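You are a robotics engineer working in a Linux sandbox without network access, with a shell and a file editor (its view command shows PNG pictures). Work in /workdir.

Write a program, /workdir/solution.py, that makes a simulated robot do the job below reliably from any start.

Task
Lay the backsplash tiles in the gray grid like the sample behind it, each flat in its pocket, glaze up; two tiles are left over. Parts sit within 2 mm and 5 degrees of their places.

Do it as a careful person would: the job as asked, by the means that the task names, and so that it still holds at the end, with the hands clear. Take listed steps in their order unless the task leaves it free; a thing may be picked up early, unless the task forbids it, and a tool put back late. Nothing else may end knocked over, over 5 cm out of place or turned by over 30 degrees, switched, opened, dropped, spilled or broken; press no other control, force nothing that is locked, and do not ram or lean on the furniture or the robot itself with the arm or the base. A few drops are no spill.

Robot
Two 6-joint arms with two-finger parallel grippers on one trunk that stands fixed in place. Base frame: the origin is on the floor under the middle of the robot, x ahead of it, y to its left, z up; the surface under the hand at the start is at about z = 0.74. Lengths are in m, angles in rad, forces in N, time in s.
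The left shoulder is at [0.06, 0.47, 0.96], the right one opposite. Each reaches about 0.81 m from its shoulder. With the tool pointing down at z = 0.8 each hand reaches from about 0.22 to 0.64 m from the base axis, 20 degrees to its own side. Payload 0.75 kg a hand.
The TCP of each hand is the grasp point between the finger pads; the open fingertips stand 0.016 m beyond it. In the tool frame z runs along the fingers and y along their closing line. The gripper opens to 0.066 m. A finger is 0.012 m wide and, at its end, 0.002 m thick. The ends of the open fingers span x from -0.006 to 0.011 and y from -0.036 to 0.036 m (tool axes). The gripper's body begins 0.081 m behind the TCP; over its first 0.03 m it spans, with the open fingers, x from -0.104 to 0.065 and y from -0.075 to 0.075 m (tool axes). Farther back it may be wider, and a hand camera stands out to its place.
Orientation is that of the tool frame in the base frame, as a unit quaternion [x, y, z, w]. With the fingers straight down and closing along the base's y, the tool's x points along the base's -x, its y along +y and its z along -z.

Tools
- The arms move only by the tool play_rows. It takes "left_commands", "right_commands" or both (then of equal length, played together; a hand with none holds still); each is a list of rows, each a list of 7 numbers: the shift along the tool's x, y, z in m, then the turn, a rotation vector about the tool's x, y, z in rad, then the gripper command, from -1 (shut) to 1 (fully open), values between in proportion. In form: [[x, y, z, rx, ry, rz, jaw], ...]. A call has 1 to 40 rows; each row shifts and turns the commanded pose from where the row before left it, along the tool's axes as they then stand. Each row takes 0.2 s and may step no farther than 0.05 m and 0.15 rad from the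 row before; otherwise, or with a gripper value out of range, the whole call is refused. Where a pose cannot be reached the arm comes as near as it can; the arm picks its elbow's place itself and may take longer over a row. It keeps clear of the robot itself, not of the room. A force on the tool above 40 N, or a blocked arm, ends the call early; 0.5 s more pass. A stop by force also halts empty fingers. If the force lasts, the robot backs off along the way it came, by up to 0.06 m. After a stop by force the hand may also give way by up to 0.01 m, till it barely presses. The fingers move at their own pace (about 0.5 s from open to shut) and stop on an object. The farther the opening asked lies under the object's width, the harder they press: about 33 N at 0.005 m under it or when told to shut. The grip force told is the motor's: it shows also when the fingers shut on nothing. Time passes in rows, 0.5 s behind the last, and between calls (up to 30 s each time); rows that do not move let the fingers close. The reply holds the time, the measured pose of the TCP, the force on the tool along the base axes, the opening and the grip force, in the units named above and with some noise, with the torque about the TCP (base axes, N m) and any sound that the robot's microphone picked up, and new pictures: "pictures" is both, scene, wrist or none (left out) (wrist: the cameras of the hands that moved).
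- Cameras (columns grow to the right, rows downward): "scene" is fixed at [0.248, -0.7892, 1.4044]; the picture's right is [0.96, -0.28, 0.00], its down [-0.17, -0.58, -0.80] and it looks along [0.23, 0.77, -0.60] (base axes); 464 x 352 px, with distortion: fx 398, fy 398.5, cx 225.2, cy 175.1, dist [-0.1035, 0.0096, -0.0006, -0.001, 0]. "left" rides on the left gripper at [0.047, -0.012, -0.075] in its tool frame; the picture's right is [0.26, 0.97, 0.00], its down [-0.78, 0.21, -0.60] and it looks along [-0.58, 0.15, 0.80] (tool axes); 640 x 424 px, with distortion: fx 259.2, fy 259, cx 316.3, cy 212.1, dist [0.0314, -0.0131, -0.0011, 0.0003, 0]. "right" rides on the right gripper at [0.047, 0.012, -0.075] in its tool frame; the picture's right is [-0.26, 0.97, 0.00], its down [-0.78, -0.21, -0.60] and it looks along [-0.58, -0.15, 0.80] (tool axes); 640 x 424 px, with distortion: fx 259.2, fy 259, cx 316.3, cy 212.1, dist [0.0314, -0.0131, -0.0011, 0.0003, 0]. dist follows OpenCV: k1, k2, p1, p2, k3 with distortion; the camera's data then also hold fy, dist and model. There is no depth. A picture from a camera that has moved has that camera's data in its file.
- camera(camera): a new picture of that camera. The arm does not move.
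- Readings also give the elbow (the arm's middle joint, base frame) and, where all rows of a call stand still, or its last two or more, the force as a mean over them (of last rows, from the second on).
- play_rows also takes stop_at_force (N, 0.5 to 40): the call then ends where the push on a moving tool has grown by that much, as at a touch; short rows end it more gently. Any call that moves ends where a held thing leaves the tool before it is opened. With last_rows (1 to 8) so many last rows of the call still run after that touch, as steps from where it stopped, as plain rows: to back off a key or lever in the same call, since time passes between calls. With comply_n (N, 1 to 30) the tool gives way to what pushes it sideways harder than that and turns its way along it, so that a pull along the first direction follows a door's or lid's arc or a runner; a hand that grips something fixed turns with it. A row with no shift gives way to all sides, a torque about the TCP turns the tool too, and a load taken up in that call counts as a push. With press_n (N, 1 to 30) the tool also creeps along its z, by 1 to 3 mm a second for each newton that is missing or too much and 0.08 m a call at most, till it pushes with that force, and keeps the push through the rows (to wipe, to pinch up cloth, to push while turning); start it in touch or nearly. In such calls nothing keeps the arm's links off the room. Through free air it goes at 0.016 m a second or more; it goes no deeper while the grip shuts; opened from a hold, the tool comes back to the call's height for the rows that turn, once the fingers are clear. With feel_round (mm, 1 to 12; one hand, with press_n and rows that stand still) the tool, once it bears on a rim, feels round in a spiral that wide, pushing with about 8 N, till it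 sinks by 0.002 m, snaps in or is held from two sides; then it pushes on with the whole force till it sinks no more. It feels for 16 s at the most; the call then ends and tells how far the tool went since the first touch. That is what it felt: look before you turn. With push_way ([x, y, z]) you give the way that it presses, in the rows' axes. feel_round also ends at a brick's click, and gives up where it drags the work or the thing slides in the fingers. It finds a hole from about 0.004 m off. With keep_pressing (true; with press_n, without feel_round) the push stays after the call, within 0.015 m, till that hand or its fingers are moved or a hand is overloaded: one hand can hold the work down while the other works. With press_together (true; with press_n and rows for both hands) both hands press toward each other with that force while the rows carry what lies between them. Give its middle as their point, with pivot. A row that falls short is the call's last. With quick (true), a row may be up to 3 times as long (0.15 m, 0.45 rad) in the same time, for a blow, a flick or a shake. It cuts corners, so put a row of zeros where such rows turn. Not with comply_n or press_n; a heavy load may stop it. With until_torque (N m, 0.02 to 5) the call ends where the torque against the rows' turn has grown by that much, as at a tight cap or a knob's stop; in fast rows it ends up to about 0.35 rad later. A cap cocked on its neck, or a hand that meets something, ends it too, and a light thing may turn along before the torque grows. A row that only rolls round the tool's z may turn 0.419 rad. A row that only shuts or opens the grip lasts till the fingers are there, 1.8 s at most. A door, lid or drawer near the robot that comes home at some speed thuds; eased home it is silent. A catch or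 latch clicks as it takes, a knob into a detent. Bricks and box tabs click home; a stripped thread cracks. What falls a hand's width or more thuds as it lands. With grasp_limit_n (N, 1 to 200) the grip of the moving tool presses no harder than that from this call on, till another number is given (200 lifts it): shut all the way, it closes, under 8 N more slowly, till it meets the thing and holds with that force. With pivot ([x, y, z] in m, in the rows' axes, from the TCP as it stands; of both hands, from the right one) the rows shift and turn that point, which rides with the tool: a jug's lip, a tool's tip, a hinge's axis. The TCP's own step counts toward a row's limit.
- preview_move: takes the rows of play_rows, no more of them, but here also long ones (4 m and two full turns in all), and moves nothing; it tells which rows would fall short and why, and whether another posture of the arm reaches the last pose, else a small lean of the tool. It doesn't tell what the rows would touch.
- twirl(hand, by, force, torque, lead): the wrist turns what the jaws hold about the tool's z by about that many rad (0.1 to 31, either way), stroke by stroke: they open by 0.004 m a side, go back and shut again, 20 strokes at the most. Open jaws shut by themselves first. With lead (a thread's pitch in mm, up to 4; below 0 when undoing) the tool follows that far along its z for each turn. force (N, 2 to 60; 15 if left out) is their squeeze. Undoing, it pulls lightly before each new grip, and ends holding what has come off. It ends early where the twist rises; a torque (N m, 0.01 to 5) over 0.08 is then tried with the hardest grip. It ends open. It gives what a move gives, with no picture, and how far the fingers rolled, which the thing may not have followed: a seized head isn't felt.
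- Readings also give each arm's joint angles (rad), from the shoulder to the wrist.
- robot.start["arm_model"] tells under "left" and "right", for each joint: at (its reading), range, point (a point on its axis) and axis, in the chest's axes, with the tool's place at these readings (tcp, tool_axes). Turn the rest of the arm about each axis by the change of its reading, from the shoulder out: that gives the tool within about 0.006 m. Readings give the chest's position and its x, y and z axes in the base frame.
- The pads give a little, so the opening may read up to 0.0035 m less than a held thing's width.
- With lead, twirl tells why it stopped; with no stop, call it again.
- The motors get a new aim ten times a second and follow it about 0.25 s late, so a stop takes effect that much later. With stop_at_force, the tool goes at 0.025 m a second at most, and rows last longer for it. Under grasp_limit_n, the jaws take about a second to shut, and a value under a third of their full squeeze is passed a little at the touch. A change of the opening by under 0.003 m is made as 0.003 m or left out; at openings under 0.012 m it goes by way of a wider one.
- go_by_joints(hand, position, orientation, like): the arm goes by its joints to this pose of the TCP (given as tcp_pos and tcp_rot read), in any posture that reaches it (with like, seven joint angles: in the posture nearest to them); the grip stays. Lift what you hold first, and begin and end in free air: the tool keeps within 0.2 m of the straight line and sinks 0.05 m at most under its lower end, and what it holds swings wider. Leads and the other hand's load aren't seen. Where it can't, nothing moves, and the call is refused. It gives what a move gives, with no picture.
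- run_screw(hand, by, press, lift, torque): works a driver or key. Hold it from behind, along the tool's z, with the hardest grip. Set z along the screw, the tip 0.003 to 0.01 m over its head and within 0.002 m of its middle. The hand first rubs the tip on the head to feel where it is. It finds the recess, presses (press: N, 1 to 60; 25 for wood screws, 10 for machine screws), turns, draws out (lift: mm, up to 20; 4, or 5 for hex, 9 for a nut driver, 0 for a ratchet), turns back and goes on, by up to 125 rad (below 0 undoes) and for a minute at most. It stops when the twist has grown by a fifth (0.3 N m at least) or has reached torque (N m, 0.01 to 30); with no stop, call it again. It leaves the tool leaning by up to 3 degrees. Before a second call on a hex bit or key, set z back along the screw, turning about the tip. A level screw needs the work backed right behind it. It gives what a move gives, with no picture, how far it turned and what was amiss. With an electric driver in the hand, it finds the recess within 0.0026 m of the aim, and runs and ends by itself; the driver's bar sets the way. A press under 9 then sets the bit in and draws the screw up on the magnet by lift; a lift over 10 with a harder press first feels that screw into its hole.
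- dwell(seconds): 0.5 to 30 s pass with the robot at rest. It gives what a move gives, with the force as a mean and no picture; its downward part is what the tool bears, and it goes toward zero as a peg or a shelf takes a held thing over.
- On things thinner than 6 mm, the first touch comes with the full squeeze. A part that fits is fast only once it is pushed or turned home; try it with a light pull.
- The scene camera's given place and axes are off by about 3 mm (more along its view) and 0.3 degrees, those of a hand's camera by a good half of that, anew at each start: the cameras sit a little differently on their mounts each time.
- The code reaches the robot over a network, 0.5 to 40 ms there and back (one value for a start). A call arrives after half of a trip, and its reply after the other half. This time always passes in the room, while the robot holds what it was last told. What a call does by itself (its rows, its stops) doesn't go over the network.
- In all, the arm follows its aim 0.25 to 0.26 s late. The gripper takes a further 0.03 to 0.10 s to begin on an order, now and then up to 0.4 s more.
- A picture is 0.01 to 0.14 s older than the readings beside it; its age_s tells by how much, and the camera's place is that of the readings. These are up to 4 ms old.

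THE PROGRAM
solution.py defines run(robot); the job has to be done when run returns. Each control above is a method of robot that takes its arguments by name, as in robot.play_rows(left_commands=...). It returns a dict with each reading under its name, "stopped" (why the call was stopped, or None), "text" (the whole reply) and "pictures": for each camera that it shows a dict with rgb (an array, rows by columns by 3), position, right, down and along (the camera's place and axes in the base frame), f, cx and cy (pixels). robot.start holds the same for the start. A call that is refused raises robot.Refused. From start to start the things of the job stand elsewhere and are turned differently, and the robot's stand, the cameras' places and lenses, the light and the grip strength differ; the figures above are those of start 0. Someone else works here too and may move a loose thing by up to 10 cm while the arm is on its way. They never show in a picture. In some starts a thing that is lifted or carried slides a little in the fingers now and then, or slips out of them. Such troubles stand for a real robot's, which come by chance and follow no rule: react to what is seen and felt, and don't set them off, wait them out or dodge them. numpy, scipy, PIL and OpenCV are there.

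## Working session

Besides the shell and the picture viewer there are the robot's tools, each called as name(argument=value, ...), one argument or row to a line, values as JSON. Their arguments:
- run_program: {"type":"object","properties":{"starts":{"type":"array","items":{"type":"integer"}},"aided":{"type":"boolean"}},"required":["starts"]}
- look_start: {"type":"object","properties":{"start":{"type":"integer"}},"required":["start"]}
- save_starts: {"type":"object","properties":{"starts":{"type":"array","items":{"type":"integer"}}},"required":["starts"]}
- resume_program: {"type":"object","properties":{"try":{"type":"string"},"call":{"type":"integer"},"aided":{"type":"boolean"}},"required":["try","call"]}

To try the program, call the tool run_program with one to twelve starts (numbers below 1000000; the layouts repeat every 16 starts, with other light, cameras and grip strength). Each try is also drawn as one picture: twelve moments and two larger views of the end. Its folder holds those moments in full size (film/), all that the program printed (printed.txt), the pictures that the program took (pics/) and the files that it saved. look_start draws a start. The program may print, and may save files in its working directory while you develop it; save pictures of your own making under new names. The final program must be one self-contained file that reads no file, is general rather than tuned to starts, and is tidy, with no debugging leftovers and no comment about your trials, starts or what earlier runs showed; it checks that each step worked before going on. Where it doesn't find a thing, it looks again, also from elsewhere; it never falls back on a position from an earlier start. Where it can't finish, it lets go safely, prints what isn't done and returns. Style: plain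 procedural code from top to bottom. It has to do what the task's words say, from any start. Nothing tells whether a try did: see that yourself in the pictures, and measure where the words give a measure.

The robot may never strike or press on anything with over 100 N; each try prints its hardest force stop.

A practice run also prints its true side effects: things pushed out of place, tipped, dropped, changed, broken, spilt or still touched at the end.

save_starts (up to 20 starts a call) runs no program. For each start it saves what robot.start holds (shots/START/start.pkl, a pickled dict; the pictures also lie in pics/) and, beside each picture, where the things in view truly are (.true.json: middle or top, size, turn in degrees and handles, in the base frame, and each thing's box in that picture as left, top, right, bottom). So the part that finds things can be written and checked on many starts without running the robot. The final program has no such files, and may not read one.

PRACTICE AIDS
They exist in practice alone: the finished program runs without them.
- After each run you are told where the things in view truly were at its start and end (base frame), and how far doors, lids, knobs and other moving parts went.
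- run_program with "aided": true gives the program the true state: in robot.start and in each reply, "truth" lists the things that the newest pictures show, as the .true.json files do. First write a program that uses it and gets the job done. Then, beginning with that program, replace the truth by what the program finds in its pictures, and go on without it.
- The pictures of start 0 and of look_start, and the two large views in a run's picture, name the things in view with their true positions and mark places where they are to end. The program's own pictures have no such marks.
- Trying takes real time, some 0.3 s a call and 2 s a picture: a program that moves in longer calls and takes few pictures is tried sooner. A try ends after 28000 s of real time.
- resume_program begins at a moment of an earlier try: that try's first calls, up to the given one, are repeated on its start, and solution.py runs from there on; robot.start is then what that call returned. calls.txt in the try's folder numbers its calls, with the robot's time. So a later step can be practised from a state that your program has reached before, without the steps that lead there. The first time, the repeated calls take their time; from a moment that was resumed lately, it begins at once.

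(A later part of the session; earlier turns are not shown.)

run_program(
  starts=[124,125,126,127,128,129,130,131,132,133,134,135],
)

```text
start 124: the program ran to its end; ended at 1500 s after 833 calls; force stops 0; side effects: none; picture: runs/030_start124/film.png
truly, at the start (base frame, m): laying grid middle [0.501, -0.008, 0.748], turned -88.0 degrees; large cream tile middle [0.488, -0.192, 0.746], turned 1.0 degrees; short brown tile middle [0.51, 0.186, 0.746], turned 27.0 degrees; square teal tile middle [0.424, 0.184, 0.746], turned -64.0 degrees; short black tile middle [0.566, -0.314, 0.746], turned -110.0 degrees; square white tile middle [0.631, 0.108, 0.746], turned -112.0 degrees; short white tile middle [0.418, -0.327, 0.746], turned 12.0 degrees; square black tile middle [0.575, -0.203, 0.746], turned -81.0 degrees; short teal tile middle [0.559, 0.255, 0.746], turned 155.0 degrees; small yellow tile middle [0.435, 0.25, 0.746], turned -82.0 degrees; long brown tile middle [0.652, -0.319, 0.746], turned -80.0 degrees; small teal tile middle [0.458, -0.265, 0.746], turned 179.0 degrees; small cream tile middle [0.612, 0.328, 0.746], turned -165.0 degrees; mosaic sample middle [0.748, -0.116, 0.817], turned -104.0 degrees; small white tile middle [0.64, 0.275, 0.746], turned -90.0 degrees
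truly, at the end (base frame, m): laying grid middle [0.503, -0.005, 0.748], turned -88.0 degrees; large cream tile middle [0.528, 0.066, 0.758], turned -88.0 degrees; short brown tile middle [0.53, 0.009, 0.758], turned 2.0 degrees; square teal tile middle [0.532, -0.033, 0.758], turned -88.0 degrees; short black tile middle [0.548, -0.087, 0.758], turned -88.0 degrees; square white tile middle [0.506, -0.09, 0.758], turned -88.0 degrees; short white tile middle [0.472, 0.091, 0.758], turned 2.0 degrees; square black tile middle [0.473, 0.05, 0.758], turned -87.0 degrees; short teal tile middle [0.489, -0.006, 0.758], turned 93.0 degrees; small yellow tile middle [0.49, -0.048, 0.758], turned -88.0 degrees; long brown tile middle [0.461, -0.021, 0.758], turned -88.0 degrees; small teal tile middle [0.464, -0.076, 0.758], turned -178.0 degrees; small cream tile middle [0.464, -0.105, 0.758], turned -178.0 degrees; scrap tray middle [0.52, -0.46, 0.751], turned -90.0 degrees; tap handle middle [0.523, -0.61, 0.876], turned -90.0 degrees; faucet bonnet middle [0.523, -0.61, 0.817], turned -90.0 degrees
The right arm was stopped: stopped in row 14 (right hand): the held thing left the tool; the commanded pose is now the measured one
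All 12 tiles are laid and were seen flat in their pockets.

start 125: the program ran to its end; ended at 1281 s after 734 calls; force stops 0; side effects: none; picture: runs/030_start125/film.png
truly, at the start (base frame, m): laying grid middle [0.454, 0.038, 0.748], turned -112.0 degrees; large cream tile middle [0.442, -0.157, 0.746], turned 0.0 degrees; short brown tile middle [0.453, 0.401, 0.746], turned -106.0 degrees; square teal tile middle [0.443, 0.24, 0.746], turned -99.0 degrees; short black tile middle [0.598, -0.152, 0.746], turned -105.0 degrees; square white tile middle [0.538, 0.224, 0.746], turned -98.0 degrees; short white tile middle [0.514, -0.222, 0.746], turned 161.0 degrees; square black tile middle [0.534, -0.151, 0.746], turned -98.0 degrees; short teal tile middle [0.531, 0.297, 0.746], turned -2.0 degrees; small yellow tile middle [0.352, 0.217, 0.746], turned -74.0 degrees; long brown tile middle [0.646, -0.263, 0.746], turned -121.0 degrees; small teal tile middle [0.436, -0.25, 0.746], turned -93.0 degrees; small cream tile middle [0.528, 0.384, 0.746], turned -110.0 degrees; small white tile middle [0.59, 0.325, 0.746], turned -90.0 degrees; square brown tile middle [0.615, 0.24, 0.746], turned -90.0 degrees; mosaic sample middle [0.718, 0.009, 0.817], turned -95.0 degrees
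truly, at the end (base frame, m): laying grid middle [0.452, 0.038, 0.748], turned -112.0 degrees; large cream tile middle [0.505, 0.092, 0.758], turned -112.0 degrees; short brown tile middle [0.484, 0.041, 0.758], turned 158.0 degrees; square teal tile middle [0.468, 0.002, 0.758], turned -112.0 degrees; short black tile middle [0.46, -0.056, 0.758], turned -112.0 degrees; square white tile middle [0.42, -0.04, 0.758], turned -112.0 degrees; short white tile middle [0.464, 0.14, 0.758], turned 158.0 degrees; square black tile middle [0.447, 0.101, 0.758], turned -111.0 degrees; short teal tile middle [0.44, 0.044, 0.758], turned 68.0 degrees; small yellow tile middle [0.424, 0.005, 0.758], turned -22.0 degrees; long brown tile middle [0.409, 0.041, 0.758], turned -112.0 degrees; small teal tile middle [0.387, -0.01, 0.758], turned -113.0 degrees; small cream tile middle [0.377, -0.037, 0.758], turned 157.0 degrees; scrap tray middle [0.47, -0.41, 0.751], turned -90.0 degrees; tap handle middle [0.473, -0.56, 0.876], turned -90.0 degrees; brass ferrule middle [0.473, -0.56, 0.836], turned -90.0 degrees
All 12 tiles are laid and were seen flat in their pockets.

start 126: the program ran to its end; ended at 1695 s after 891 calls; force stops 0; side effects: none; picture: runs/030_start126/film.png
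truly, at the start (base frame, m): laying grid middle [0.578, -0.006, 0.748], turned -81.0 degrees; large cream tile middle [0.515, -0.199, 0.746], turned -20.0 degrees; short brown tile middle [0.421, 0.196, 0.746], turned 2.0 degrees; square teal tile middle [0.436, 0.065, 0.746], turned 172.0 degrees; short black tile middle [0.615, -0.327, 0.746], turned -97.0 degrees; square white tile middle [0.628, 0.184, 0.746], turned -81.0 degrees; short white tile middle [0.452, -0.282, 0.746], turned 65.0 degrees; square black tile middle [0.621, -0.202, 0.746], turned -114.0 degrees; short teal tile middle [0.55, 0.191, 0.746], turned -12.0 degrees; small yellow tile middle [0.567, 0.28, 0.746], turned -92.0 degrees; long brown tile middle [0.695, -0.259, 0.746], turned -78.0 degrees; small teal tile middle [0.417, -0.206, 0.746], turned -119.0 degrees; small cream tile middle [0.517, 0.297, 0.746], turned -80.0 degrees
truly, at the end (base frame, m): laying grid middle [0.562, -0.022, 0.748], turned -79.0 degrees; large cream tile middle [0.576, 0.052, 0.758], turned -79.0 degrees; short brown tile middle [0.587, -0.003, 0.758], turned -169.0 degrees; square teal tile middle [0.595, -0.044, 0.758], turned 101.0 degrees; short black tile middle [0.619, -0.097, 0.758], turned -79.0 degrees; square white tile middle [0.579, -0.105, 0.758], turned -79.0 degrees; short white tile middle [0.515, 0.069, 0.758], turned -169.0 degrees; square black tile middle [0.523, 0.027, 0.758], turned -79.0 degrees; short teal tile middle [0.549, -0.024, 0.758], turned -79.0 degrees; small yellow tile middle [0.556, -0.066, 0.758], turned 102.0 degrees; long brown tile middle [0.523, -0.045, 0.758], turned -79.0 degrees; small teal tile middle [0.535, -0.099, 0.758], turned -78.0 degrees;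 small cream tile middle [0.54, -0.127, 0.758], turned -169.0 degrees; scrap tray middle [0.57, -0.46, 0.751], turned -90.0 degrees
All 12 tiles are laid and were seen flat in their pockets.

start 127: the program ran to its end; ended at 1585 s after 907 calls; force stops 0; side effects: none; picture: runs/030_start127/film.png
truly, at the start (base frame, m): laying grid middle [0.53, 0.001, 0.748], turned -93.0 degrees; large cream tile middle [0.332, -0.089, 0.746], turned -24.0 degrees; short brown tile middle [0.343, 0.255, 0.746], turned 29.0 degrees; square teal tile middle [0.392, 0.065, 0.746], turned -116.0 degrees; short black tile middle [0.432, -0.188, 0.746], turned -102.0 degrees; square white tile middle [0.432, 0.187, 0.746], turned -81.0 degrees; short white tile middle [0.356, -0.34, 0.746], turned -131.0 degrees; square black tile middle [0.508, -0.179, 0.746], turned 109.0 degrees; short teal tile middle [0.537, 0.195, 0.746], turned 20.0 degrees; small yellow tile middle [0.337, 0.195, 0.746], turned -75.0 degrees; long brown tile middle [0.575, -0.209, 0.746], turned -94.0 degrees; small teal tile middle [0.455, -0.26, 0.746], turned 153.0 degrees; small cream tile middle [0.501, 0.336, 0.746], turned 86.0 degrees; small white tile middle [0.59, 0.275, 0.746], turned -90.0 degrees; square brown tile middle [0.615, 0.19, 0.746], turned -90.0 degrees; mosaic sample middle [0.731, -0.065, 0.817], turned -68.0 degrees
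truly, at the end (base frame, m): laying grid middle [0.524, 0.009, 0.748], turned -91.0 degrees; large cream tile middle [0.553, 0.078, 0.758], turned -91.0 degrees; short brown tile middle [0.552, 0.023, 0.758], turned 179.0 degrees; square teal tile middle [0.552, -0.018, 0.758], turned -91.0 degrees; short black tile middle [0.564, -0.076, 0.758], turned -91.0 degrees; square white tile middle [0.523, -0.074, 0.758], turned -91.0 degrees; short white tile middle [0.497, 0.108, 0.758], turned -1.0 degrees; square black tile middle [0.496, 0.066, 0.758], turned 179.0 degrees; short teal tile middle [0.51, 0.01, 0.758], turned -91.0 degrees; small yellow tile middle [0.508, -0.033, 0.758], turned -91.0 degrees; long brown tile middle [0.481, -0.004, 0.758], turned -91.0 degrees; small teal tile middle [0.48, -0.06, 0.758], turned 179.0 degrees; small cream tile middle [0.48, -0.088, 0.758], turned -1.0 degrees; scrap tray middle [0.47, -0.46, 0.751], turned -90.0 degrees; small white tile middle [0.59, 0.275, 0.746], turned -90.0 degrees; square brown tile middle [0.615, 0.19, 0.746], turned -90.0 degrees
The left arm was stopped: stopped in row 5 (left hand): the held thing left the tool; the commanded pose is now the measured one
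All 12 tiles are laid and were seen flat in their pockets.

start 128: the program ran to its end; ended at 1454 s after 842 calls; force stops 0; side effects: none; picture: runs/030_start128/film.png
truly, at the start (base frame, m): laying grid middle [0.535, -0.06, 0.748], turned -90.0 degrees; large cream tile middle [0.461, -0.255, 0.746], turned 2.0 degrees; short brown tile middle [0.405, 0.201, 0.746], turned -18.0 degrees; square teal tile middle [0.383, 0.1, 0.746], turned -63.0 degrees; short black tile middle [0.627, -0.363, 0.746], turned -90.0 degrees; square white tile middle [0.572, 0.128, 0.746], turned -100.0 degrees; short white tile middle [0.396, -0.326, 0.746], turned 19.0 degrees; square black tile middle [0.599, -0.252, 0.746], turned -78.0 degrees; short teal tile middle [0.476, 0.127, 0.746], turned 11.0 degrees; small yellow tile middle [0.485, 0.236, 0.746], turned -119.0 degrees; long brown tile middle [0.727, -0.336, 0.746], turned -74.0 degrees; small teal tile middle [0.544, -0.316, 0.746], turned -55.0 degrees; small cream tile middle [0.541, 0.266, 0.746], turned -72.0 degrees; small white tile middle [0.64, 0.225, 0.746], turned -90.0 degrees; square brown tile middle [0.665, 0.14, 0.746], turned -90.0 degrees; mosaic sample middle [0.692, -0.07, 0.817], turned -87.0 degrees
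truly, at the end (base frame, m): laying grid middle [0.504, -0.076, 0.748], turned -90.0 degrees; large cream tile middle [0.533, -0.006, 0.758], turned -90.0 degrees; short brown tile middle [0.533, -0.061, 0.758], turned -180.0 degrees; square teal tile middle [0.533, -0.104, 0.758], turned -90.0 degrees; short black tile middle [0.547, -0.16, 0.758], turned -90.0 degrees; square white tile middle [0.505, -0.16, 0.758], turned -90.0 degrees; short white tile middle [0.476, 0.023, 0.758], turned 0.0 degrees; square black tile middle [0.476, -0.02, 0.758], turned -90.0 degrees; short teal tile middle [0.491, -0.076, 0.758], turned -89.0 degrees; small yellow tile middle [0.49, -0.118, 0.758], turned -179.0 degrees; long brown tile middle [0.462, -0.09, 0.758], turned -90.0 degrees; small teal tile middle [0.463, -0.146, 0.758], turned 1.0 degrees; small cream tile middle [0.463, -0.174, 0.758], turned -90.0 degrees; scrap tray middle [0.52, -0.51, 0.751], turned -90.0 degrees; small white tile middle [0.64, 0.225, 0.746], turned -90.0 degrees
All 12 tiles are laid and were seen flat in their pockets.

start 129: the program ran to its end; ended at 1574 s after 939 calls; force stops 0; side effects: none; picture: runs/030_start129/film.png
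truly, at the start (base frame, m): laying grid middle [0.499, 0.029, 0.748], turned -94.0 degrees; large cream tile middle [0.457, -0.157, 0.746], turned -8.0 degrees; short brown tile middle [0.407, 0.393, 0.746], turned -29.0 degrees; square teal tile middle [0.349, 0.178, 0.746], turned 174.0 degrees; short black tile middle [0.583, -0.249, 0.746], turned -120.0 degrees; square white tile middle [0.52, 0.209, 0.746], turned -98.0 degrees; short white tile middle [0.356, -0.166, 0.746], turned -11.0 degrees; square black tile middle [0.55, -0.15, 0.746], turned -95.0 degrees; short teal tile middle [0.437, 0.248, 0.746], turned 29.0 degrees; small yellow tile middle [0.505, 0.275, 0.746], turned 67.0 degrees; long brown tile middle [0.669, -0.225, 0.746], turned -63.0 degrees; small teal tile middle [0.408, -0.248, 0.746], turned -69.0 degrees; small cream tile middle [0.643, 0.3, 0.746], turned -89.0 degrees; small white tile middle [0.59, 0.325, 0.746], turned -90.0 degrees; square brown tile middle [0.615, 0.24, 0.746], turned -90.0 degrees; mosaic sample middle [0.738, -0.029, 0.817], turned -125.0 degrees
truly, at the end (base frame, m): laying grid middle [0.499, 0.031, 0.748], turned -93.0 degrees; large cream tile middle [0.531, 0.099, 0.758], turned -93.0 degrees; short brown tile middle [0.527, 0.043, 0.758], turned 177.0 degrees; square teal tile middle [0.526, 0.002, 0.758], turned 87.0 degrees; short black tile middle [0.536, -0.055, 0.758], turned -93.0 degrees; square white tile middle [0.493, -0.053, 0.758], turned 177.0 degrees; short white tile middle [0.477, 0.13, 0.758], turned -4.0 degrees; square black tile middle [0.474, 0.088, 0.758], turned -93.0 degrees; short teal tile middle [0.486, 0.032, 0.758], turned 87.0 degrees; small yellow tile middle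 [0.482, -0.01, 0.758], turned -3.0 degrees; long brown tile middle [0.456, 0.019, 0.758], turned 87.0 degrees; small teal tile middle [0.453, -0.036, 0.758], turned -94.0 degrees; small cream tile middle [0.451, -0.064, 0.758], turned -93.0 degrees; scrap tray middle [0.47, -0.41, 0.751], turned -90.0 degrees; small white tile middle [0.59, 0.325, 0.746], turned -90.0 degrees; square brown tile middle [0.615, 0.24, 0.746], turned -90.0 degrees
All 12 tiles are laid and were seen flat in their pockets.

start 130: the program ran to its end; ended at 1559 s after 854 calls; force stops 0; side effects: none; picture: runs/030_start130/film.png
truly, at the start (base frame, m): laying grid middle [0.471, -0.069, 0.748], turned -20.0 degrees; large cream tile middle [0.376, -0.229, 0.746], turned 12.0 degrees; short brown tile middle [0.569, 0.305, 0.746], turned -19.0 degrees; square teal tile middle [0.402, 0.154, 0.746], turned -93.0 degrees; short black tile middle [0.567, -0.292, 0.746], turned -66.0 degrees; square white tile middle [0.523, 0.127, 0.746], turned -84.0 degrees; short white tile middle [0.4, -0.388, 0.746], turned 122.0 degrees; square black tile middle [0.485, -0.226, 0.746], turned -89.0 degrees; short teal tile middle [0.533, 0.208, 0.746], turned 1.0 degrees; small yellow tile middle [0.402, 0.085, 0.746], turned -106.0 degrees; long brown tile middle [0.623, -0.355, 0.746], turned -80.0 degrees; small teal tile middle [0.388, -0.307, 0.746], turned -60.0 degrees; small cream tile middle [0.488, 0.278, 0.746], turned -87.0 degrees; small white tile middle [0.59, 0.225, 0.746], turned -90.0 degrees; square brown tile middle [0.615, 0.14, 0.746], turned -90.0 degrees; mosaic sample middle [0.719, -0.15, 0.817], turned -85.0 degrees
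truly, at the end (base frame, m): laying grid middle [0.472, -0.069, 0.748], turned -19.0 degrees; large cream tile middle [0.415, -0.019, 0.758], turned -19.0 degrees; short brown tile middle [0.468, -0.038, 0.758], turned -110.0 degrees; square teal tile middle [0.507, -0.052, 0.758], turned -109.0 degrees; short black tile middle [0.565, -0.057, 0.758], turned -20.0 degrees; square white tile middle [0.552, -0.097, 0.758], turned -109.0 degrees; short white tile middle [0.37, -0.064, 0.758], turned -109.0 degrees; square black tile middle [0.41, -0.078, 0.758], turned -109.0 degrees; short teal tile middle [0.468, -0.082, 0.758], turned 161.0 degrees; small yellow tile middle [0.506, -0.097, 0.758], turned -109.0 degrees; long brown tile middle [0.471, -0.114, 0.758], turned 161.0 degrees; small teal tile middle [0.523, -0.132, 0.758], turned -19.0 degrees; small cream tile middle [0.551, -0.141, 0.758], turned 160.0 degrees; scrap tray middle [0.47, -0.51, 0.751], turned -90.0 degrees; small white tile middle [0.59, 0.225, 0.746], turned -90.0 degrees; square brown tile middle [0.615, 0.14, 0.746], turned -90.0 degrees
The left arm was stopped: stopped in row 7 (left hand): the held thing left the tool; the commanded pose is now the measured one
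The left arm was stopped: stopped in row 10 (left hand): the held thing left the tool; the commanded pose is now the measured one
All 12 tiles are laid and were seen flat in their pockets.

start 131: the program ran to its end; ended at 1284 s after 764 calls; force stops 0; side effects: none; picture: runs/030_start131/film.png
truly, at the start (base frame, m): laying grid middle [0.443, -0.105, 0.748], turned -96.0 degrees; large cream tile middle [0.441, -0.289, 0.746], turned -10.0 degrees; short brown tile middle [0.446, 0.244, 0.746], turned -50.0 degrees; square teal tile middle [0.438, 0.087, 0.746], turned -57.0 degrees; short black tile middle [0.541, -0.292, 0.746], turned -83.0 degrees; square white tile middle [0.585, 0.002, 0.746], turned -123.0 degrees; short white tile middle [0.525, -0.408, 0.746], turned -146.0 degrees; square black tile middle [0.632, -0.302, 0.746], turned 173.0 degrees; short teal tile middle [0.532, 0.109, 0.746], turned 14.0 degrees; small yellow tile middle [0.344, 0.169, 0.746], turned 3.0 degrees; long brown tile middle [0.599, -0.414, 0.746], turned -104.0 degrees; small teal tile middle [0.343, -0.29, 0.746], turned -52.0 degrees; small cream tile middle [0.505, 0.22, 0.746], turned -91.0 degrees; small white tile middle [0.59, 0.175, 0.746], turned -90.0 degrees; square brown tile middle [0.615, 0.09, 0.746], turned -90.0 degrees; mosaic sample middle [0.715, -0.093, 0.817], turned -88.0 degrees
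truly, at the end (base frame, m): laying grid middle [0.446, -0.102, 0.748], turned -95.0 degrees; large cream tile middle [0.48, -0.035, 0.758], turned -95.0 degrees; short brown tile middle [0.475, -0.09, 0.758], turned 175.0 degrees; square teal tile middle [0.472, -0.132, 0.758], turned -95.0 degrees; short black tile middle [0.482, -0.189, 0.758], turned -95.0 degrees; square white tile middle [0.439, -0.186, 0.758], turned -5.0 degrees; short white tile middle [0.426, -0.002, 0.758], turned 175.0 degrees; square black tile middle [0.422, -0.044, 0.758], turned 175.0 degrees; short teal tile middle [0.433, -0.101, 0.758], turned -95.0 degrees; small yellow tile middle [0.429, -0.143, 0.758], turned -5.0 degrees; long brown tile middle [0.403, -0.112, 0.758], turned -94.0 degrees; small teal tile middle [0.399, -0.168, 0.758], turned -5.0 degrees; small cream tile middle [0.396, -0.197, 0.758], turned -95.0 degrees; scrap tray middle [0.47, -0.56, 0.751], turned -90.0 degrees; small white tile middle [0.59, 0.175, 0.746], turned -90.0 degrees
The right arm was stopped: stopped in row 12 (right hand): the held thing left the tool; the commanded pose is now the measured one
All 12 tiles are laid and were seen flat in their pockets.

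start 132: the program ran to its end; ended at 1560 s after 868 calls; force stops 0; side effects: none; picture: runs/030_start132/film.png
truly, at the start (base frame, m): laying grid middle [0.585, -0.106, 0.748], turned -91.0 degrees; large cream tile middle [0.474, -0.295, 0.746], turned 11.0 degrees; short brown tile middle [0.446, 0.138, 0.746], turned 3.0 degrees; square teal tile middle [0.434, -0.043, 0.746], turned -89.0 degrees; short black tile middle [0.603, -0.322, 0.746], turned -97.0 degrees; square white tile middle [0.633, 0.092, 0.746], turned -90.0 degrees; short white tile middle [0.521, -0.455, 0.746], turned -31.0 degrees; square black tile middle [0.69, -0.3, 0.746], turned -87.0 degrees; short teal tile middle [0.533, 0.092, 0.746], turned 1.0 degrees; small yellow tile middle [0.472, 0.081, 0.746], turned -68.0 degrees; long brown tile middle [0.697, -0.389, 0.746], turned -118.0 degrees; small teal tile middle [0.506, -0.396, 0.746], turned -124.0 degrees; small cream tile middle [0.538, 0.18, 0.746], turned -101.0 degrees; small white tile middle [0.69, 0.175, 0.746], turned -90.0 degrees; square brown tile middle [0.715, 0.09, 0.746], turned -90.0 degrees
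truly, at the end (base frame, m): laying grid middle [0.524, -0.103, 0.748], turned -101.0 degrees; large cream tile middle [0.566, -0.04, 0.758], turned -101.0 degrees; short brown tile middle [0.554, -0.094, 0.758], turned -11.0 degrees; square teal tile middle [0.546, -0.136, 0.758], turned -101.0 degrees; short black tile middle [0.549, -0.194, 0.758], turned -101.0 degrees; square white tile middle [0.507, -0.185, 0.758], turned 79.0 degrees; short white tile middle [0.516, -0.002, 0.758], turned 169.0 degrees; square black tile middle [0.507, -0.043, 0.758], turned -11.0 degrees; short teal tile middle [0.511, -0.1, 0.758], turned -101.0 degrees; small yellow tile middle [0.502, -0.142, 0.758], turned -102.0 degrees; long brown tile middle [0.479, -0.109, 0.758], turned -101.0 degrees; small teal tile middle [0.469, -0.164, 0.758], turned -101.0 degrees; small cream tile middle [0.463, -0.191, 0.758], turned 169.0 degrees; scrap tray middle [0.57, -0.56, 0.751], turned -90.0 degrees
The right arm was stopped: stopped in row 15 (right hand): the held thing left the tool; the commanded pose is now the measured one
All 12 tiles are laid and were seen flat in their pockets.

start 133: the program ran to its end; ended at 1221 s after 679 calls; force stops 0; side effects: none; picture: runs/030_start133/film.png
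truly, at the start (base frame, m): laying grid middle [0.397, -0.012, 0.748], turned -12.0 degrees; large cream tile middle [0.391, -0.165, 0.746], turned -20.0 degrees; short brown tile middle [0.454, 0.361, 0.746], turned 1.0 degrees; square teal tile middle [0.365, 0.16, 0.746], turned -71.0 degrees; short black tile middle [0.51, -0.293, 0.746], turned -69.0 degrees; square white tile middle [0.52, 0.148, 0.746], turned -100.0 degrees; square black tile middle [0.545, -0.203, 0.746], turned -94.0 degrees; short teal tile middle [0.534, 0.225, 0.746], turned -146.0 degrees; small yellow tile middle [0.442, 0.191, 0.746], turned -55.0 degrees; long brown tile middle [0.626, -0.325, 0.746], turned -84.0 degrees; small teal tile middle [0.408, -0.239, 0.746], turned -85.0 degrees; small cream tile middle [0.565, 0.345, 0.746], turned -75.0 degrees; square brown tile middle [0.615, 0.19, 0.746], turned -90.0 degrees; small white tile middle [0.59, 0.275, 0.746], turned -90.0 degrees; mosaic sample middle [0.704, -0.066, 0.817], turned -98.0 degrees; scrap tray middle [0.47, -0.46, 0.751], turned -90.0 degrees
truly, at the end (base frame, m): laying grid middle [0.396, -0.012, 0.748], turned -12.0 degrees; large cream tile middle [0.333, 0.03, 0.758], turned -12.0 degrees; short brown tile middle [0.388, 0.018, 0.758], turned 78.0 degrees; square teal tile middle [0.429, 0.009, 0.758], turned -102.0 degrees; short black tile middle [0.487, 0.011, 0.758], turned 168.0 degrees; square white tile middle [0.478, -0.029, 0.758], turned -102.0 degrees; short white tile middle [0.294, -0.019, 0.758], turned 78.0 degrees; square black tile middle [0.336, -0.028, 0.758], turned -12.0 degrees; short teal tile middle [0.394, -0.026, 0.758], turned 167.0 degrees; small yellow tile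 middle [0.434, -0.035, 0.758], turned -102.0 degrees; long brown tile middle [0.401, -0.056, 0.758], turned 168.0 degrees; small teal tile middle [0.455, -0.068, 0.758], turned -102.0 degrees; small cream tile middle [0.483, -0.074, 0.758], turned -103.0 degrees; scrap tray middle [0.47, -0.46, 0.751], turned -90.0 degrees; tap handle middle [0.473, -0.61, 0.876], turned -90.0 degrees; faucet bonnet middle [0.473, -0.61, 0.817], turned -90.0 degrees
All 12 tiles are laid and were seen flat in their pockets.

start 134: the program ran to its end; ended at 1479 s after 897 calls; force stops 0; side effects: none; picture: runs/030_start134/film.png
truly, at the start (base frame, m): laying grid middle [0.483, -0.06, 0.748], turned -107.0 degrees; large cream tile middle [0.389, -0.252, 0.746], turned -18.0 degrees; short brown tile middle [0.337, 0.283, 0.746], turned -12.0 degrees; square teal tile middle [0.385, 0.127, 0.746], turned -82.0 degrees; short black tile middle [0.506, -0.34, 0.746], turned -74.0 degrees; square white tile middle [0.529, 0.13, 0.746], turned -97.0 degrees; short white tile middle [0.382, -0.344, 0.746], turned -20.0 degrees; square black tile middle [0.546, -0.246, 0.746], turned -102.0 degrees; short teal tile middle [0.515, 0.197, 0.746], turned 0.0 degrees; small yellow tile middle [0.39, 0.208, 0.746], turned -105.0 degrees; long brown tile middle [0.638, -0.385, 0.746], turned 109.0 degrees; small teal tile middle [0.448, -0.335, 0.746], turned 128.0 degrees; small cream tile middle [0.493, 0.27, 0.746], turned -100.0 degrees; small white tile middle [0.59, 0.225, 0.746], turned -90.0 degrees; square brown tile middle [0.615, 0.14, 0.746], turned -90.0 degrees; mosaic sample middle [0.685, -0.082, 0.817], turned -95.0 degrees
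truly, at the end (base frame, m): laying grid middle [0.486, -0.061, 0.748], turned -106.0 degrees; large cream tile middle [0.532, -0.001, 0.758], turned -106.0 degrees; short brown tile middle [0.516, -0.054, 0.758], turned 164.0 degrees; square teal tile middle [0.505, -0.095, 0.758], turned -106.0 degrees; short black tile middle [0.504, -0.153, 0.758], turned -106.0 degrees; square white tile middle [0.463, -0.141, 0.758], turned -106.0 degrees; short white tile middle [0.486, 0.042, 0.758], turned -16.0 degrees; square black tile middle [0.473, 0.001, 0.758], turned -106.0 degrees; short teal tile middle [0.472, -0.056, 0.758], turned -105.0 degrees; small yellow tile middle [0.46, -0.097, 0.758], turned 164.0 degrees; long brown tile middle [0.441, -0.062, 0.758], turned 74.0 degrees; small teal tile middle [0.426, -0.117, 0.758], turned 164.0 degrees; small cream tile middle [0.418, -0.143, 0.758], turned 164.0 degrees; scrap tray middle [0.47, -0.51, 0.751], turned -90.0 degrees; tap handle middle [0.473, -0.66, 0.876], turned -90.0 degrees; faucet bonnet middle [0.473, -0.66, 0.817], turned -90.0 degrees
The left arm was stopped: stopped in row 10 (left hand): the held thing left the tool; the commanded pose is now the measured one
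All 12 tiles are laid and were seen flat in their pockets.

start 135: the program ran to its end; ended at 1558 s after 927 calls; force stops 0; side effects: none; picture: runs/030_start135/film.png
truly, at the start (base frame, m): laying grid middle [0.543, -0.007, 0.748], turned -82.0 degrees; large cream tile middle [0.397, -0.185, 0.746], turned 19.0 degrees; short brown tile middle [0.389, 0.297, 0.746], turned 21.0 degrees; square teal tile middle [0.416, 0.157, 0.746], turned -94.0 degrees; short black tile middle [0.553, -0.279, 0.746], turned -100.0 degrees; square white tile middle [0.582, 0.17, 0.746], turned -8.0 degrees; short white tile middle [0.427, -0.303, 0.746], turned -24.0 degrees; square black tile middle [0.553, -0.188, 0.746], turned -71.0 degrees; short teal tile middle [0.493, 0.184, 0.746], turned -4.0 degrees; small yellow tile middle [0.586, 0.236, 0.746], turned -98.0 degrees; long brown tile middle [0.622, -0.331, 0.746], turned -57.0 degrees; small teal tile middle [0.481, -0.167, 0.746], turned -96.0 degrees; small cream tile middle [0.599, 0.341, 0.746], turned -90.0 degrees
truly, at the end (base frame, m): laying grid middle [0.502, -0.003, 0.748], turned -79.0 degrees; large cream tile middle [0.517, 0.071, 0.758], turned -79.0 degrees; short brown tile middle [0.527, 0.015, 0.758], turned 11.0 degrees; square teal tile middle [0.535, -0.025, 0.758], turned -79.0 degrees; short black tile middle [0.559, -0.078, 0.758], turned -79.0 degrees; square white tile middle [0.518, -0.085, 0.758], turned 11.0 degrees; short white tile middle [0.456, 0.088, 0.758], turned 11.0 degrees; square black tile middle [0.464, 0.046, 0.758], turned -79.0 degrees; short teal tile middle [0.488, -0.006, 0.758], turned 101.0 degrees; small yellow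 tile middle [0.496, -0.048, 0.758], turned -79.0 degrees; long brown tile middle [0.463, -0.025, 0.758], turned 101.0 degrees; small teal tile middle [0.474, -0.081, 0.758], turned -79.0 degrees; small cream tile middle [0.479, -0.107, 0.758], turned -169.0 degrees; scrap tray middle [0.52, -0.46, 0.751], turned -90.0 degrees; tap handle middle [0.523, -0.61, 0.876], turned -90.0 degrees; faucet bonnet middle [0.523, -0.61, 0.817], turned -90.0 degrees
All 12 tiles are laid and were seen flat in their pockets.
```

```bash
cd /workdir/runs/030_start132; ls . film pics | head -40; sed -n 70,125p calls.txt | cut -c1-130 | head -20; grep -n "left the tool" calls.txt | cut -c1-200
```

```text
.:
calls.txt
film
film.png
pics
printed.txt
solution.py

film:
00_0s.png
01_39s.png
02_94s.png
03_137s.png
04_244s.png
05_353s.png
06_557s.png
07_772s.png
08_954s.png
09_1122s.png
10_1385s.png
11_1560s.png

pics:
000_left.json
000_left.png
000_right.json
000_right.png
000_scene.json
000_scene.png
001_right.json
001_right.png
002_left.json
002_left.png
012_right.json
012_right.png
016_right.json
016_right.png
020_right.json
020_right.png
024_right.json
70 156.3 s play_rows
71 165.8 s play_rows
72 172.1 s play_rows
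73 172.9 s go_by_joints
74 173.6 s play_rows
75 200.8 s play_rows
76 209.3 s play_rows
77 210.0 s play_rows
78 210.8 s go_by_joints
79 218.4 s play_rows
80 219.1 s go_by_joints
81 219.8 s play_rows
82 228.2 s play_rows
83 229.0 s go_by_joints
84 229.7 s play_rows
85 243.9 s play_rows
86 244.7 s go_by_joints
87 245.4 s play_rows
88 247.0 s play_rows
89 248.0 s play_rows
```

View /workdir/runs/030_start132/film.png

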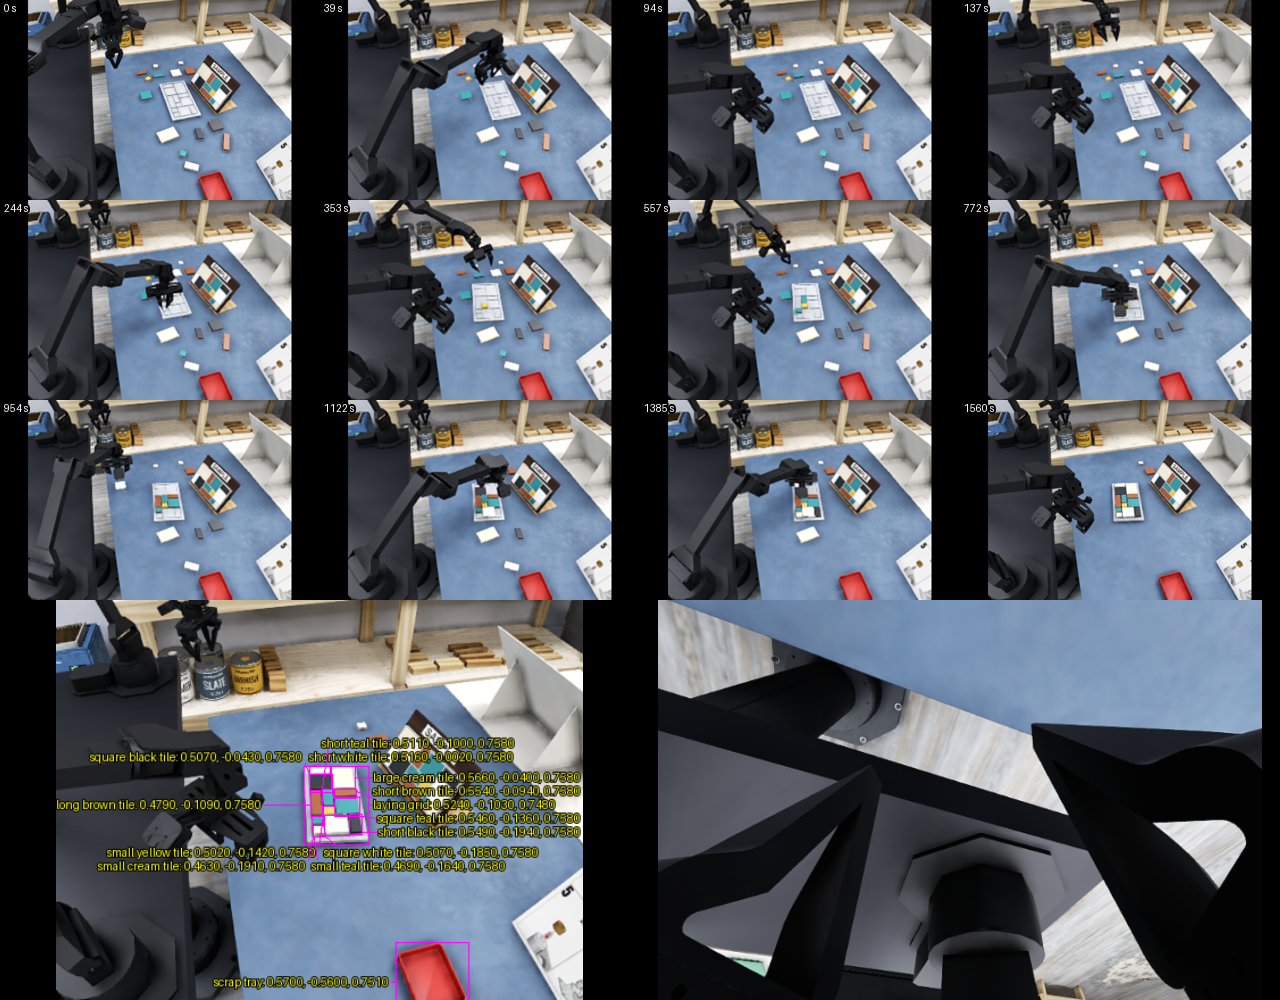

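```bash
cd /workdir && ls runs | tail -20 && ls runs/030_start132 && cat runs/030_start132/printed.txt | head -50 && sed -n 60,130p runs/030_start132/calls.txt
```

```text
029_start116
029_start117
029_start118
029_start119
029_start120
029_start121
029_start122
029_start123
030_start124
030_start125
030_start126
030_start127
030_start128
030_start129
030_start130
030_start131
030_start132
030_start133
030_start134
030_start135
calls.txt
film
film.png
pics
printed.txt
solution.py
The right arm was stopped: stopped in row 15 (right hand): the held thing left the tool; the commanded pose is now the measured one
All 12 tiles are laid and were seen flat in their pockets.
60 143.1 s go_by_joints
61 143.8 s play_rows
62 146.4 s play_rows
63 147.2 s go_by_joints
64 147.9 s play_rows
65 150.6 s play_rows
66 151.4 s go_by_joints
67 152.1 s play_rows
68 154.8 s play_rows
69 155.6 s go_by_joints
70 156.3 s play_rows
71 165.8 s play_rows
72 172.1 s play_rows
73 172.9 s go_by_joints
74 173.6 s play_rows
75 200.8 s play_rows
76 209.3 s play_rows
77 210.0 s play_rows
78 210.8 s go_by_joints
79 218.4 s play_rows
80 219.1 s go_by_joints
81 219.8 s play_rows
82 228.2 s play_rows
83 229.0 s go_by_joints
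84 229.7 s play_rows
85 243.9 s play_rows
86 244.7 s go_by_joints
87 245.4 s play_rows
88 247.0 s play_rows
89 248.0 s play_rows
90 248.9 s play_rows
91 249.8 s play_rows
92 250.8 s play_rows
93 251.5 s play_rows
94 253.0 s play_rows
95 255.8 s play_rows
96 257.5 s play_rows
97 258.3 s play_rows
98 259.6 s play_rows
99 266.8 s play_rows
100 267.5 s go_by_joints
101 268.3 s play_rows
102 279.2 s play_rows
103 287.7 s play_rows
104 288.4 s play_rows
105 289.2 s go_by_joints
106 289.9 s play_rows
107 292.5 s play_rows
108 293.2 s play_rows
109 294.6 s play_rows
110 295.5 s play_rows
111 296.4 s play_rows
112 297.9 s play_rows
113 301.9 s play_rows
114 302.6 s go_by_joints
115 303.4 s play_rows
116 304.8 s play_rows
117 305.8 s play_rows
118 306.7 s play_rows
119 308.0 s play_rows
120 309.0 s play_rows
121 309.9 s play_rows
122 310.6 s play_rows
123 311.8 s play_rows
124 312.8 s play_rows
125 313.7 s play_rows
126 314.4 s play_rows
127 315.6 s play_rows
128 316.9 s play_rows
129 319.0 s play_rows
130 319.7 s go_by_joints
```

```bash
cd /workdir && cmp solution.py dev/final_030.py && wc -l src/*.py && cat src/d_plan.py
```

```text
   132 src/a_base.py
   554 src/b_vision.py
   253 src/c_arm.py
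   253 src/d_plan.py
   222 src/e_survey.py
   669 src/f_work.py
   101 src/g_run.py
  2184 total


# ---------------------------------------------------------------- room for the hand
DEPTH = 0.004           # the fingertips hold a tile this far below its top
CARRY = 0.782           # the lowest point of hand and load between places
TILTS = (0.05, 0.15, 0.25, 0.33, 0.4, 0.47, 0.54, 0.6)
# How much wider than a tile the fingers open, the margin that they then keep from other things, and the cost.
GAPS = ((0.014, 0.003, 0), (0.007, 0.001, 1), (0.0025, -0.0005, 2))
BODY = np.array([[x, y, -0.081] for x in (-0.104, -0.06, -0.02, 0.02, 0.065) for y in np.linspace(-0.075, 0.075, 7)]
                + [[0.07, y, -0.058] for y in (-0.04, 0, 0.04)]
                + [[x, y, -0.15] for x in (-0.09, 0, 0.07) for y in (-0.07, 0, 0.07)])
PLATE = pose(p=(0, 0, 0.835)), np.array([0.21, 0.7])        # the robot's base plate
FINGER_POINTS = np.vstack(FINGER + [FINGER_EDGES[:, 1]])


def both_fingers(points, opening):
    finger = points + [0, opening / 2, 0]
    return np.vstack([finger, finger * [1, -1, 1]])


def hand_points(opening, tips=True):
    return np.vstack([BODY, both_fingers(FINGER_POINTS[tips | (FINGER_POINTS[:, 2] < 0)], opening)])


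def laid(job):
    return [tile["pocket"] for tile in job["tiles"] if tile["laid"]]


def in_hand(job):
    return [arm["held"]["tile"] for arm in job["arms"].values() if arm["held"]]


def loose(job, skip=None):
    return [tile for tile in job["tiles"] if not tile["laid"] and not any(tile is other for other in [skip, *in_hand(job)])]


def as_boxes(things):
    """Upright boxes for headroom(), from the pose of each one's top and its half sizes."""
    return np.array([inv(on_table(T, T[2, 3])) for T, _ in things]), np.array([half for _, half in things])


def obstacles(job, skip=None):
    """What stands on the table, roughly and with a margin. The grid comes last."""
    things = [PLATE, *job["trays"]] + [(tile["pose"], tile["half"] + 0.003) for tile in loose(job, skip)]
    for front, top in ((-0.05, 0.05), (-0.025, 0.1), (0.004, 0.157)):
        things.append((job["sample"] @ pose(p=(0, (0.1 + front) / 2, top)), np.array([0.136, (0.1 - front) / 2])))
    return as_boxes(things + [(raised(job["grid"], THICK if laid(job) else RIB), BOARD + 0.003)])


def near_things(job, skip, margin):
    """What the fingertips may meet: the board, its ribs, each tile and the tray."""
    things = [(job["grid"], BOARD), (raised(job["grid"], RIB), half_size((8, 4)) + GROUT), *job["trays"]]
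    things += [(job["grid"] @ seat(k)[0], seat(k)[1]) for k in laid(job)]
    things += [(tile["pose"], tile["half"]) for tile in loose(job, skip)]
    return as_boxes([(T, half + margin) for T, half in things])


def headroom(boxes, points):
    """The least height of the points above whatever lies under them."""
    local = np.einsum("bij,pj->bpi", boxes[0][:, :3, :3], points) + boxes[0][:, None, :3, 3]
    over = (abs(local[..., :2]) < boxes[1][:, None]).all(2)
    return min(points[:, 2].min() - TABLE, local[over, 2].min(initial=1.0))


def reachable(q, margin=1.0):
    room = margin * np.array([0.05, 0.02, 0.3, 0.05, 0.05, 0.06])
    return (q > LOW + room).all() and (q < HIGH - room).all()


def can_stand(arm, boxes, T, opening, tips=True, margin=1.0):
    """The joint angles for a tool pose, if the arm reaches it and can lift from it, and the hand has room."""
    q = joints_for(arm, T)
    fine = (reachable(q, margin) and reachable(joints_for(arm, raised(T, 0.035), q), margin)
            and (T[:3, 3] - HAND * T[:3, 2])[0] > 0.2 and headroom(boxes, carry(T, hand_points(opening, tips))) > 0.003)
    return q if fine else None


# ---------------------------------------------------------------- choosing how to carry a tile
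def quarter_turns(T, half):
    """The tile's frames whose y side fits between the fingers."""
    turned = [(T @ pose(rz(k * np.pi / 2)), half[::-1] if k % 2 else half) for k in range(4)]
    return [(frame, size) for frame, size in turned if 2 * size[1] < OPEN - 0.008]


def grip_pose(half, tilt, back=0.0, skew=0.0, roll=0.0, depth=DEPTH):
    """The tool in a tile's frame, with the fingers leaning by tilt and set back from the middle."""
    R = rx(roll) @ rz(skew) @ leaning(0, tilt)
    along = -back * (half[0] - 0.008) - np.interp(tilt, [0.05, 0.5], [0.0045, 0.001])
    return pose(R, [along, 0, -depth] - R @ TIP)


def grips(job, T, half, skip, rough=False):
    """The ways in which a hand reaches a tile that lies at T. Rough ones lie askew, and serve only to shift it.

    A stretched arm costs more, since it moves in coarser steps."""
    boxes, ways = obstacles(job, skip), []
    twists = [(skew, roll) for skew in np.arange(-0.8, 0.9, 0.2) for roll in (0, -0.1, 0.1)] if rough else [(0, 0)]
    for arm in job["arms"].values():
        for frame, size in quarter_turns(T, half):
            for tilt in TILTS[1::2] if rough else TILTS:
                for back in (0, 0.45, 0.9)[:3 - rough] if size[0] > 0.02 else (0,):
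                    for skew, roll in twists:
                        grip = grip_pose(size, tilt, back, skew, roll, DEPTH + 0.0012 * rough)
                        width = (2 * size[1] + 0.01 * abs(np.sin(skew))) / np.cos(skew)
                        q = can_stand(arm, boxes, frame @ grip, width + 0.014, tips=False) if width < 0.056 else None
                        if q is not None:
                            cost = (np.interp(tilt, [0, 0.4, 0.47, 0.6], [0.6, 0, 0.1, 0.9]) + 50 * back * size[0]
                                    + 6 * abs(skew) + 8 * abs(roll) + 0.025 / (HIGH[1] - q[1])
                                    + np.interp(q[2], [0.5, 0.8, 1.1], [1.0, 0.35, 0]))
                            ways.append(dict(arm=arm, frame=frame, half=size, grip=grip, q=q, width=width, cost=cost,
                                             kind=(arm["hand"], *size.round(4), tilt, back)))
    return ways


def takes(job, tile, rough=False):
    """The ways to take a tile. Where it is hemmed in, the fingers open less and may go less deep."""
    near, ways = [near_things(job, tile, margin) for _, margin, _ in GAPS], []
    for way in grips(job, tile["pose"], tile["half"], tile, rough):
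        choices = []
        for boxes, (gap, margin, cost) in zip(near, GAPS):
            tips = carry(way["frame"] @ way["grip"], both_fingers(FINGER_END, way["width"] + gap))
            short = max(0, margin - headroom(boxes, tips))
            choices.append((cost + 1200 * short, short, gap))
        hemmed, short, gap = min(choices)
        if short < 0.0025:
            ways.append(dict(way, grip=raised(way["grip"], short), gap=gap, hemmed=hemmed, cost=way["cost"] + hemmed))
    return ways


def crowding(job, way):
    """How many of the two fingers come down beside a laid tile."""
    tips = carry(way["frame"] @ way["grip"], both_fingers(FINGER_END, way["width"] + 0.005))
    boxes = near_things(job, None, 0.003)
    return sum(headroom(boxes, finger) < 0.001 for finger in np.split(tips, 2))


def approach(job, way):
    """By which hand and from which side a pocket is reached."""
    return way["arm"]["hand"], round(yaw_of(inv(job["grid"]) @ way["frame"]) / (np.pi / 2)) % 4


def lays(job, tile):
    """The ways to hold a tile in its pocket."""
    middle, half = seat(tile["pocket"])
    others = dict(job, tiles=[other for other in job["tiles"] if other is not tile])
    return [dict(way, cost=way["cost"] + 0.8 * crowding(others, way) + 0.5 * tile["approaches"].count(approach(job, way)))
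            for way in grips(job, job["grid"] @ middle, half, tile)]


def easiest(ways, count):
    return sorted(ways, key=lambda way: way["cost"])[:count]


def swing(a, b):
    return 0.15 * abs(a["q"] - b["q"]).max()


def disc(radius):
    return np.array([[r * np.cos(a), r * np.sin(a), 0] for r in (0, radius / 2, radius) for a in np.arange(0, 6.28, 0.35)])


def free_spots(job, tile):
    """Places on the near part of the table with room for the tile and the fingers, nearest to the middle first."""
    boxes, room = obstacles(job, tile), disc(np.linalg.norm(tile["half"]) + 0.012)
    spots = [np.array([x, y, TABLE + 0.005]) for x in np.arange(0.32, 0.56, 0.03) for y in np.arange(-0.3, 0.31, 0.03)]
    spots.sort(key=lambda spot: np.hypot(spot[0] - 0.33, spot[1]))
    return [spot for spot in spots if headroom(boxes, room + spot) > 0]


def stop_over(job, tile, firsts, seconds):
    """A way to take the tile and a place to set it down, from where it can go on to its pocket."""
    boxes, plans = obstacles(job, tile), []
    firsts = [way for arm in job["arms"].values() for way in easiest([way for way in firsts if way["arm"] is arm], 2)]
    for spot in free_spots(job, tile):
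        for yaw in np.arange(0, 6.28, np.pi / 6):
            T = flat(spot[0], spot[1], yaw, FLOOR)
            for first in firsts:
                q = can_stand(first["arm"], boxes, T @ first["grip"], first["width"] + 0.014, margin=2)
                if q is None:
                    continue
                put = dict(first, frame=T, q=q)
                onward = next((way["cost"] for way in easiest(seconds, 12) for frame, size in quarter_turns(T, first["half"])
                               if np.allclose(size, way["half"])
                               and can_stand(way["arm"], boxes, frame @ way["grip"], way["width"] + 0.014, margin=3) is not None),
                              None)
                if onward is not None:
                    plans.append((first["cost"] + swing(first, put) + onward, first, put))
        if len(plans) > 40:
            break
    return min(plans, key=lambda plan: plan[0]) if plans else None


def plan_move(job, tile, seconds):
    """How to take a tile and where to bring it: (take, put, whether put is its pocket), or None."""
    firsts = takes(job, tile)
    if not firsts:
        return None
    direct = min(((first["hemmed"] + second["cost"] + swing(first, second), first, second) for second in seconds
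                  for first in firsts if first["kind"] == second["kind"]), key=lambda plan: plan[0], default=None)
    least = min(way["hemmed"] for way in firsts) + min(way["cost"] for way in seconds)
    if direct is None or direct[0] > least + 2.0 + 2 * tile["stops"]:
        staged = stop_over(job, tile, firsts, seconds)
        if staged:
            return staged[1], staged[2], False
    return direct and (direct[1], direct[2], True)


# ---------------------------------------------------------------- getting about
def travel(job, arm, T):
    """Go to a tool pose: up, then level and low across the table, drawn in where something is in the way."""
    points = hand_points(arm["width"])
    if arm["held"]:
        points = np.vstack([points, carry(arm["held"]["part"], corners(arm["held"]["half"]))])
    boxes = obstacles(job)
    height = CARRY + 0.015 * any(tile["lost"] or tile["astray"] for tile in loose(job))
    up = np.array([0, -1.0, 0, 0, 1, 0])

    def lowest(q):
        return carry(tool_at(arm, q), points)[:, 2].min()

    rise = straight(arm, raised(tool_at(arm), max(0, height - lowest(arm["q"]))))
    first, last = rise[-1], joints_for(arm, raised(T, max(0, height - lowest(joints_for(arm, T)))))
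    parts = np.linspace(0, 1, 3 + int(abs((last - first) * [10, 10, 10, 7, 7, 7]).max()))[1:-1]
    for draw_in, over in ((0, 0), (0.2, 0), (0.4, 0), (0.6, 0), (0.4, 0.05), (0.5, 0.1), (0.6, 0.16)):
        route = []
        for part in parts:
            bump = np.sin(np.pi * part) ** 0.6
            q = first + (last - first) * part + bump * draw_in * np.array([0, -0.5, 1, 0, -0.5, 0])
            level = lowest(first) + (lowest(last) - lowest(first)) * part + bump * over
            for _ in range(2):
                q = q + up * np.clip((level - lowest(q)) * 0.01 / (lowest(q + 0.01 * up) - lowest(q)), -0.3, 0.3)
            route.append(np.clip(q, LOW, HIGH))
        if min(headroom(boxes, carry(tool_at(arm, q), points)) for q in route) > 0.01:
            break
    trace("travel", draw_in, over, len(parts))  #dbg
    if not follow(job, arm, rise + route + [last] + straight(arm, T, last)[:-1] + [joints_for(arm, T)], 0.04, learn=0):
        return False
    set_aim(job, arm, arm["aim"])
    return abs(miss(arm, np.eye(4), T)[:3]).max() < 0.015


def parking(arm):
    side = SIDE[arm["hand"]]
    return pose(leaning(-0.6 * side, 0), (0.28, 0.36 * side, 0.95))


def park(job, arm):
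    return np.linalg.norm(tool_at(arm)[:3, 3] - parking(arm)[:3, 3]) < 0.03 or travel(job, arm, parking(arm))


def make_way(job, arm):
    """Park the other arm."""
    return all(park(job, other) for other in job["arms"].values() if other is not arm)
```

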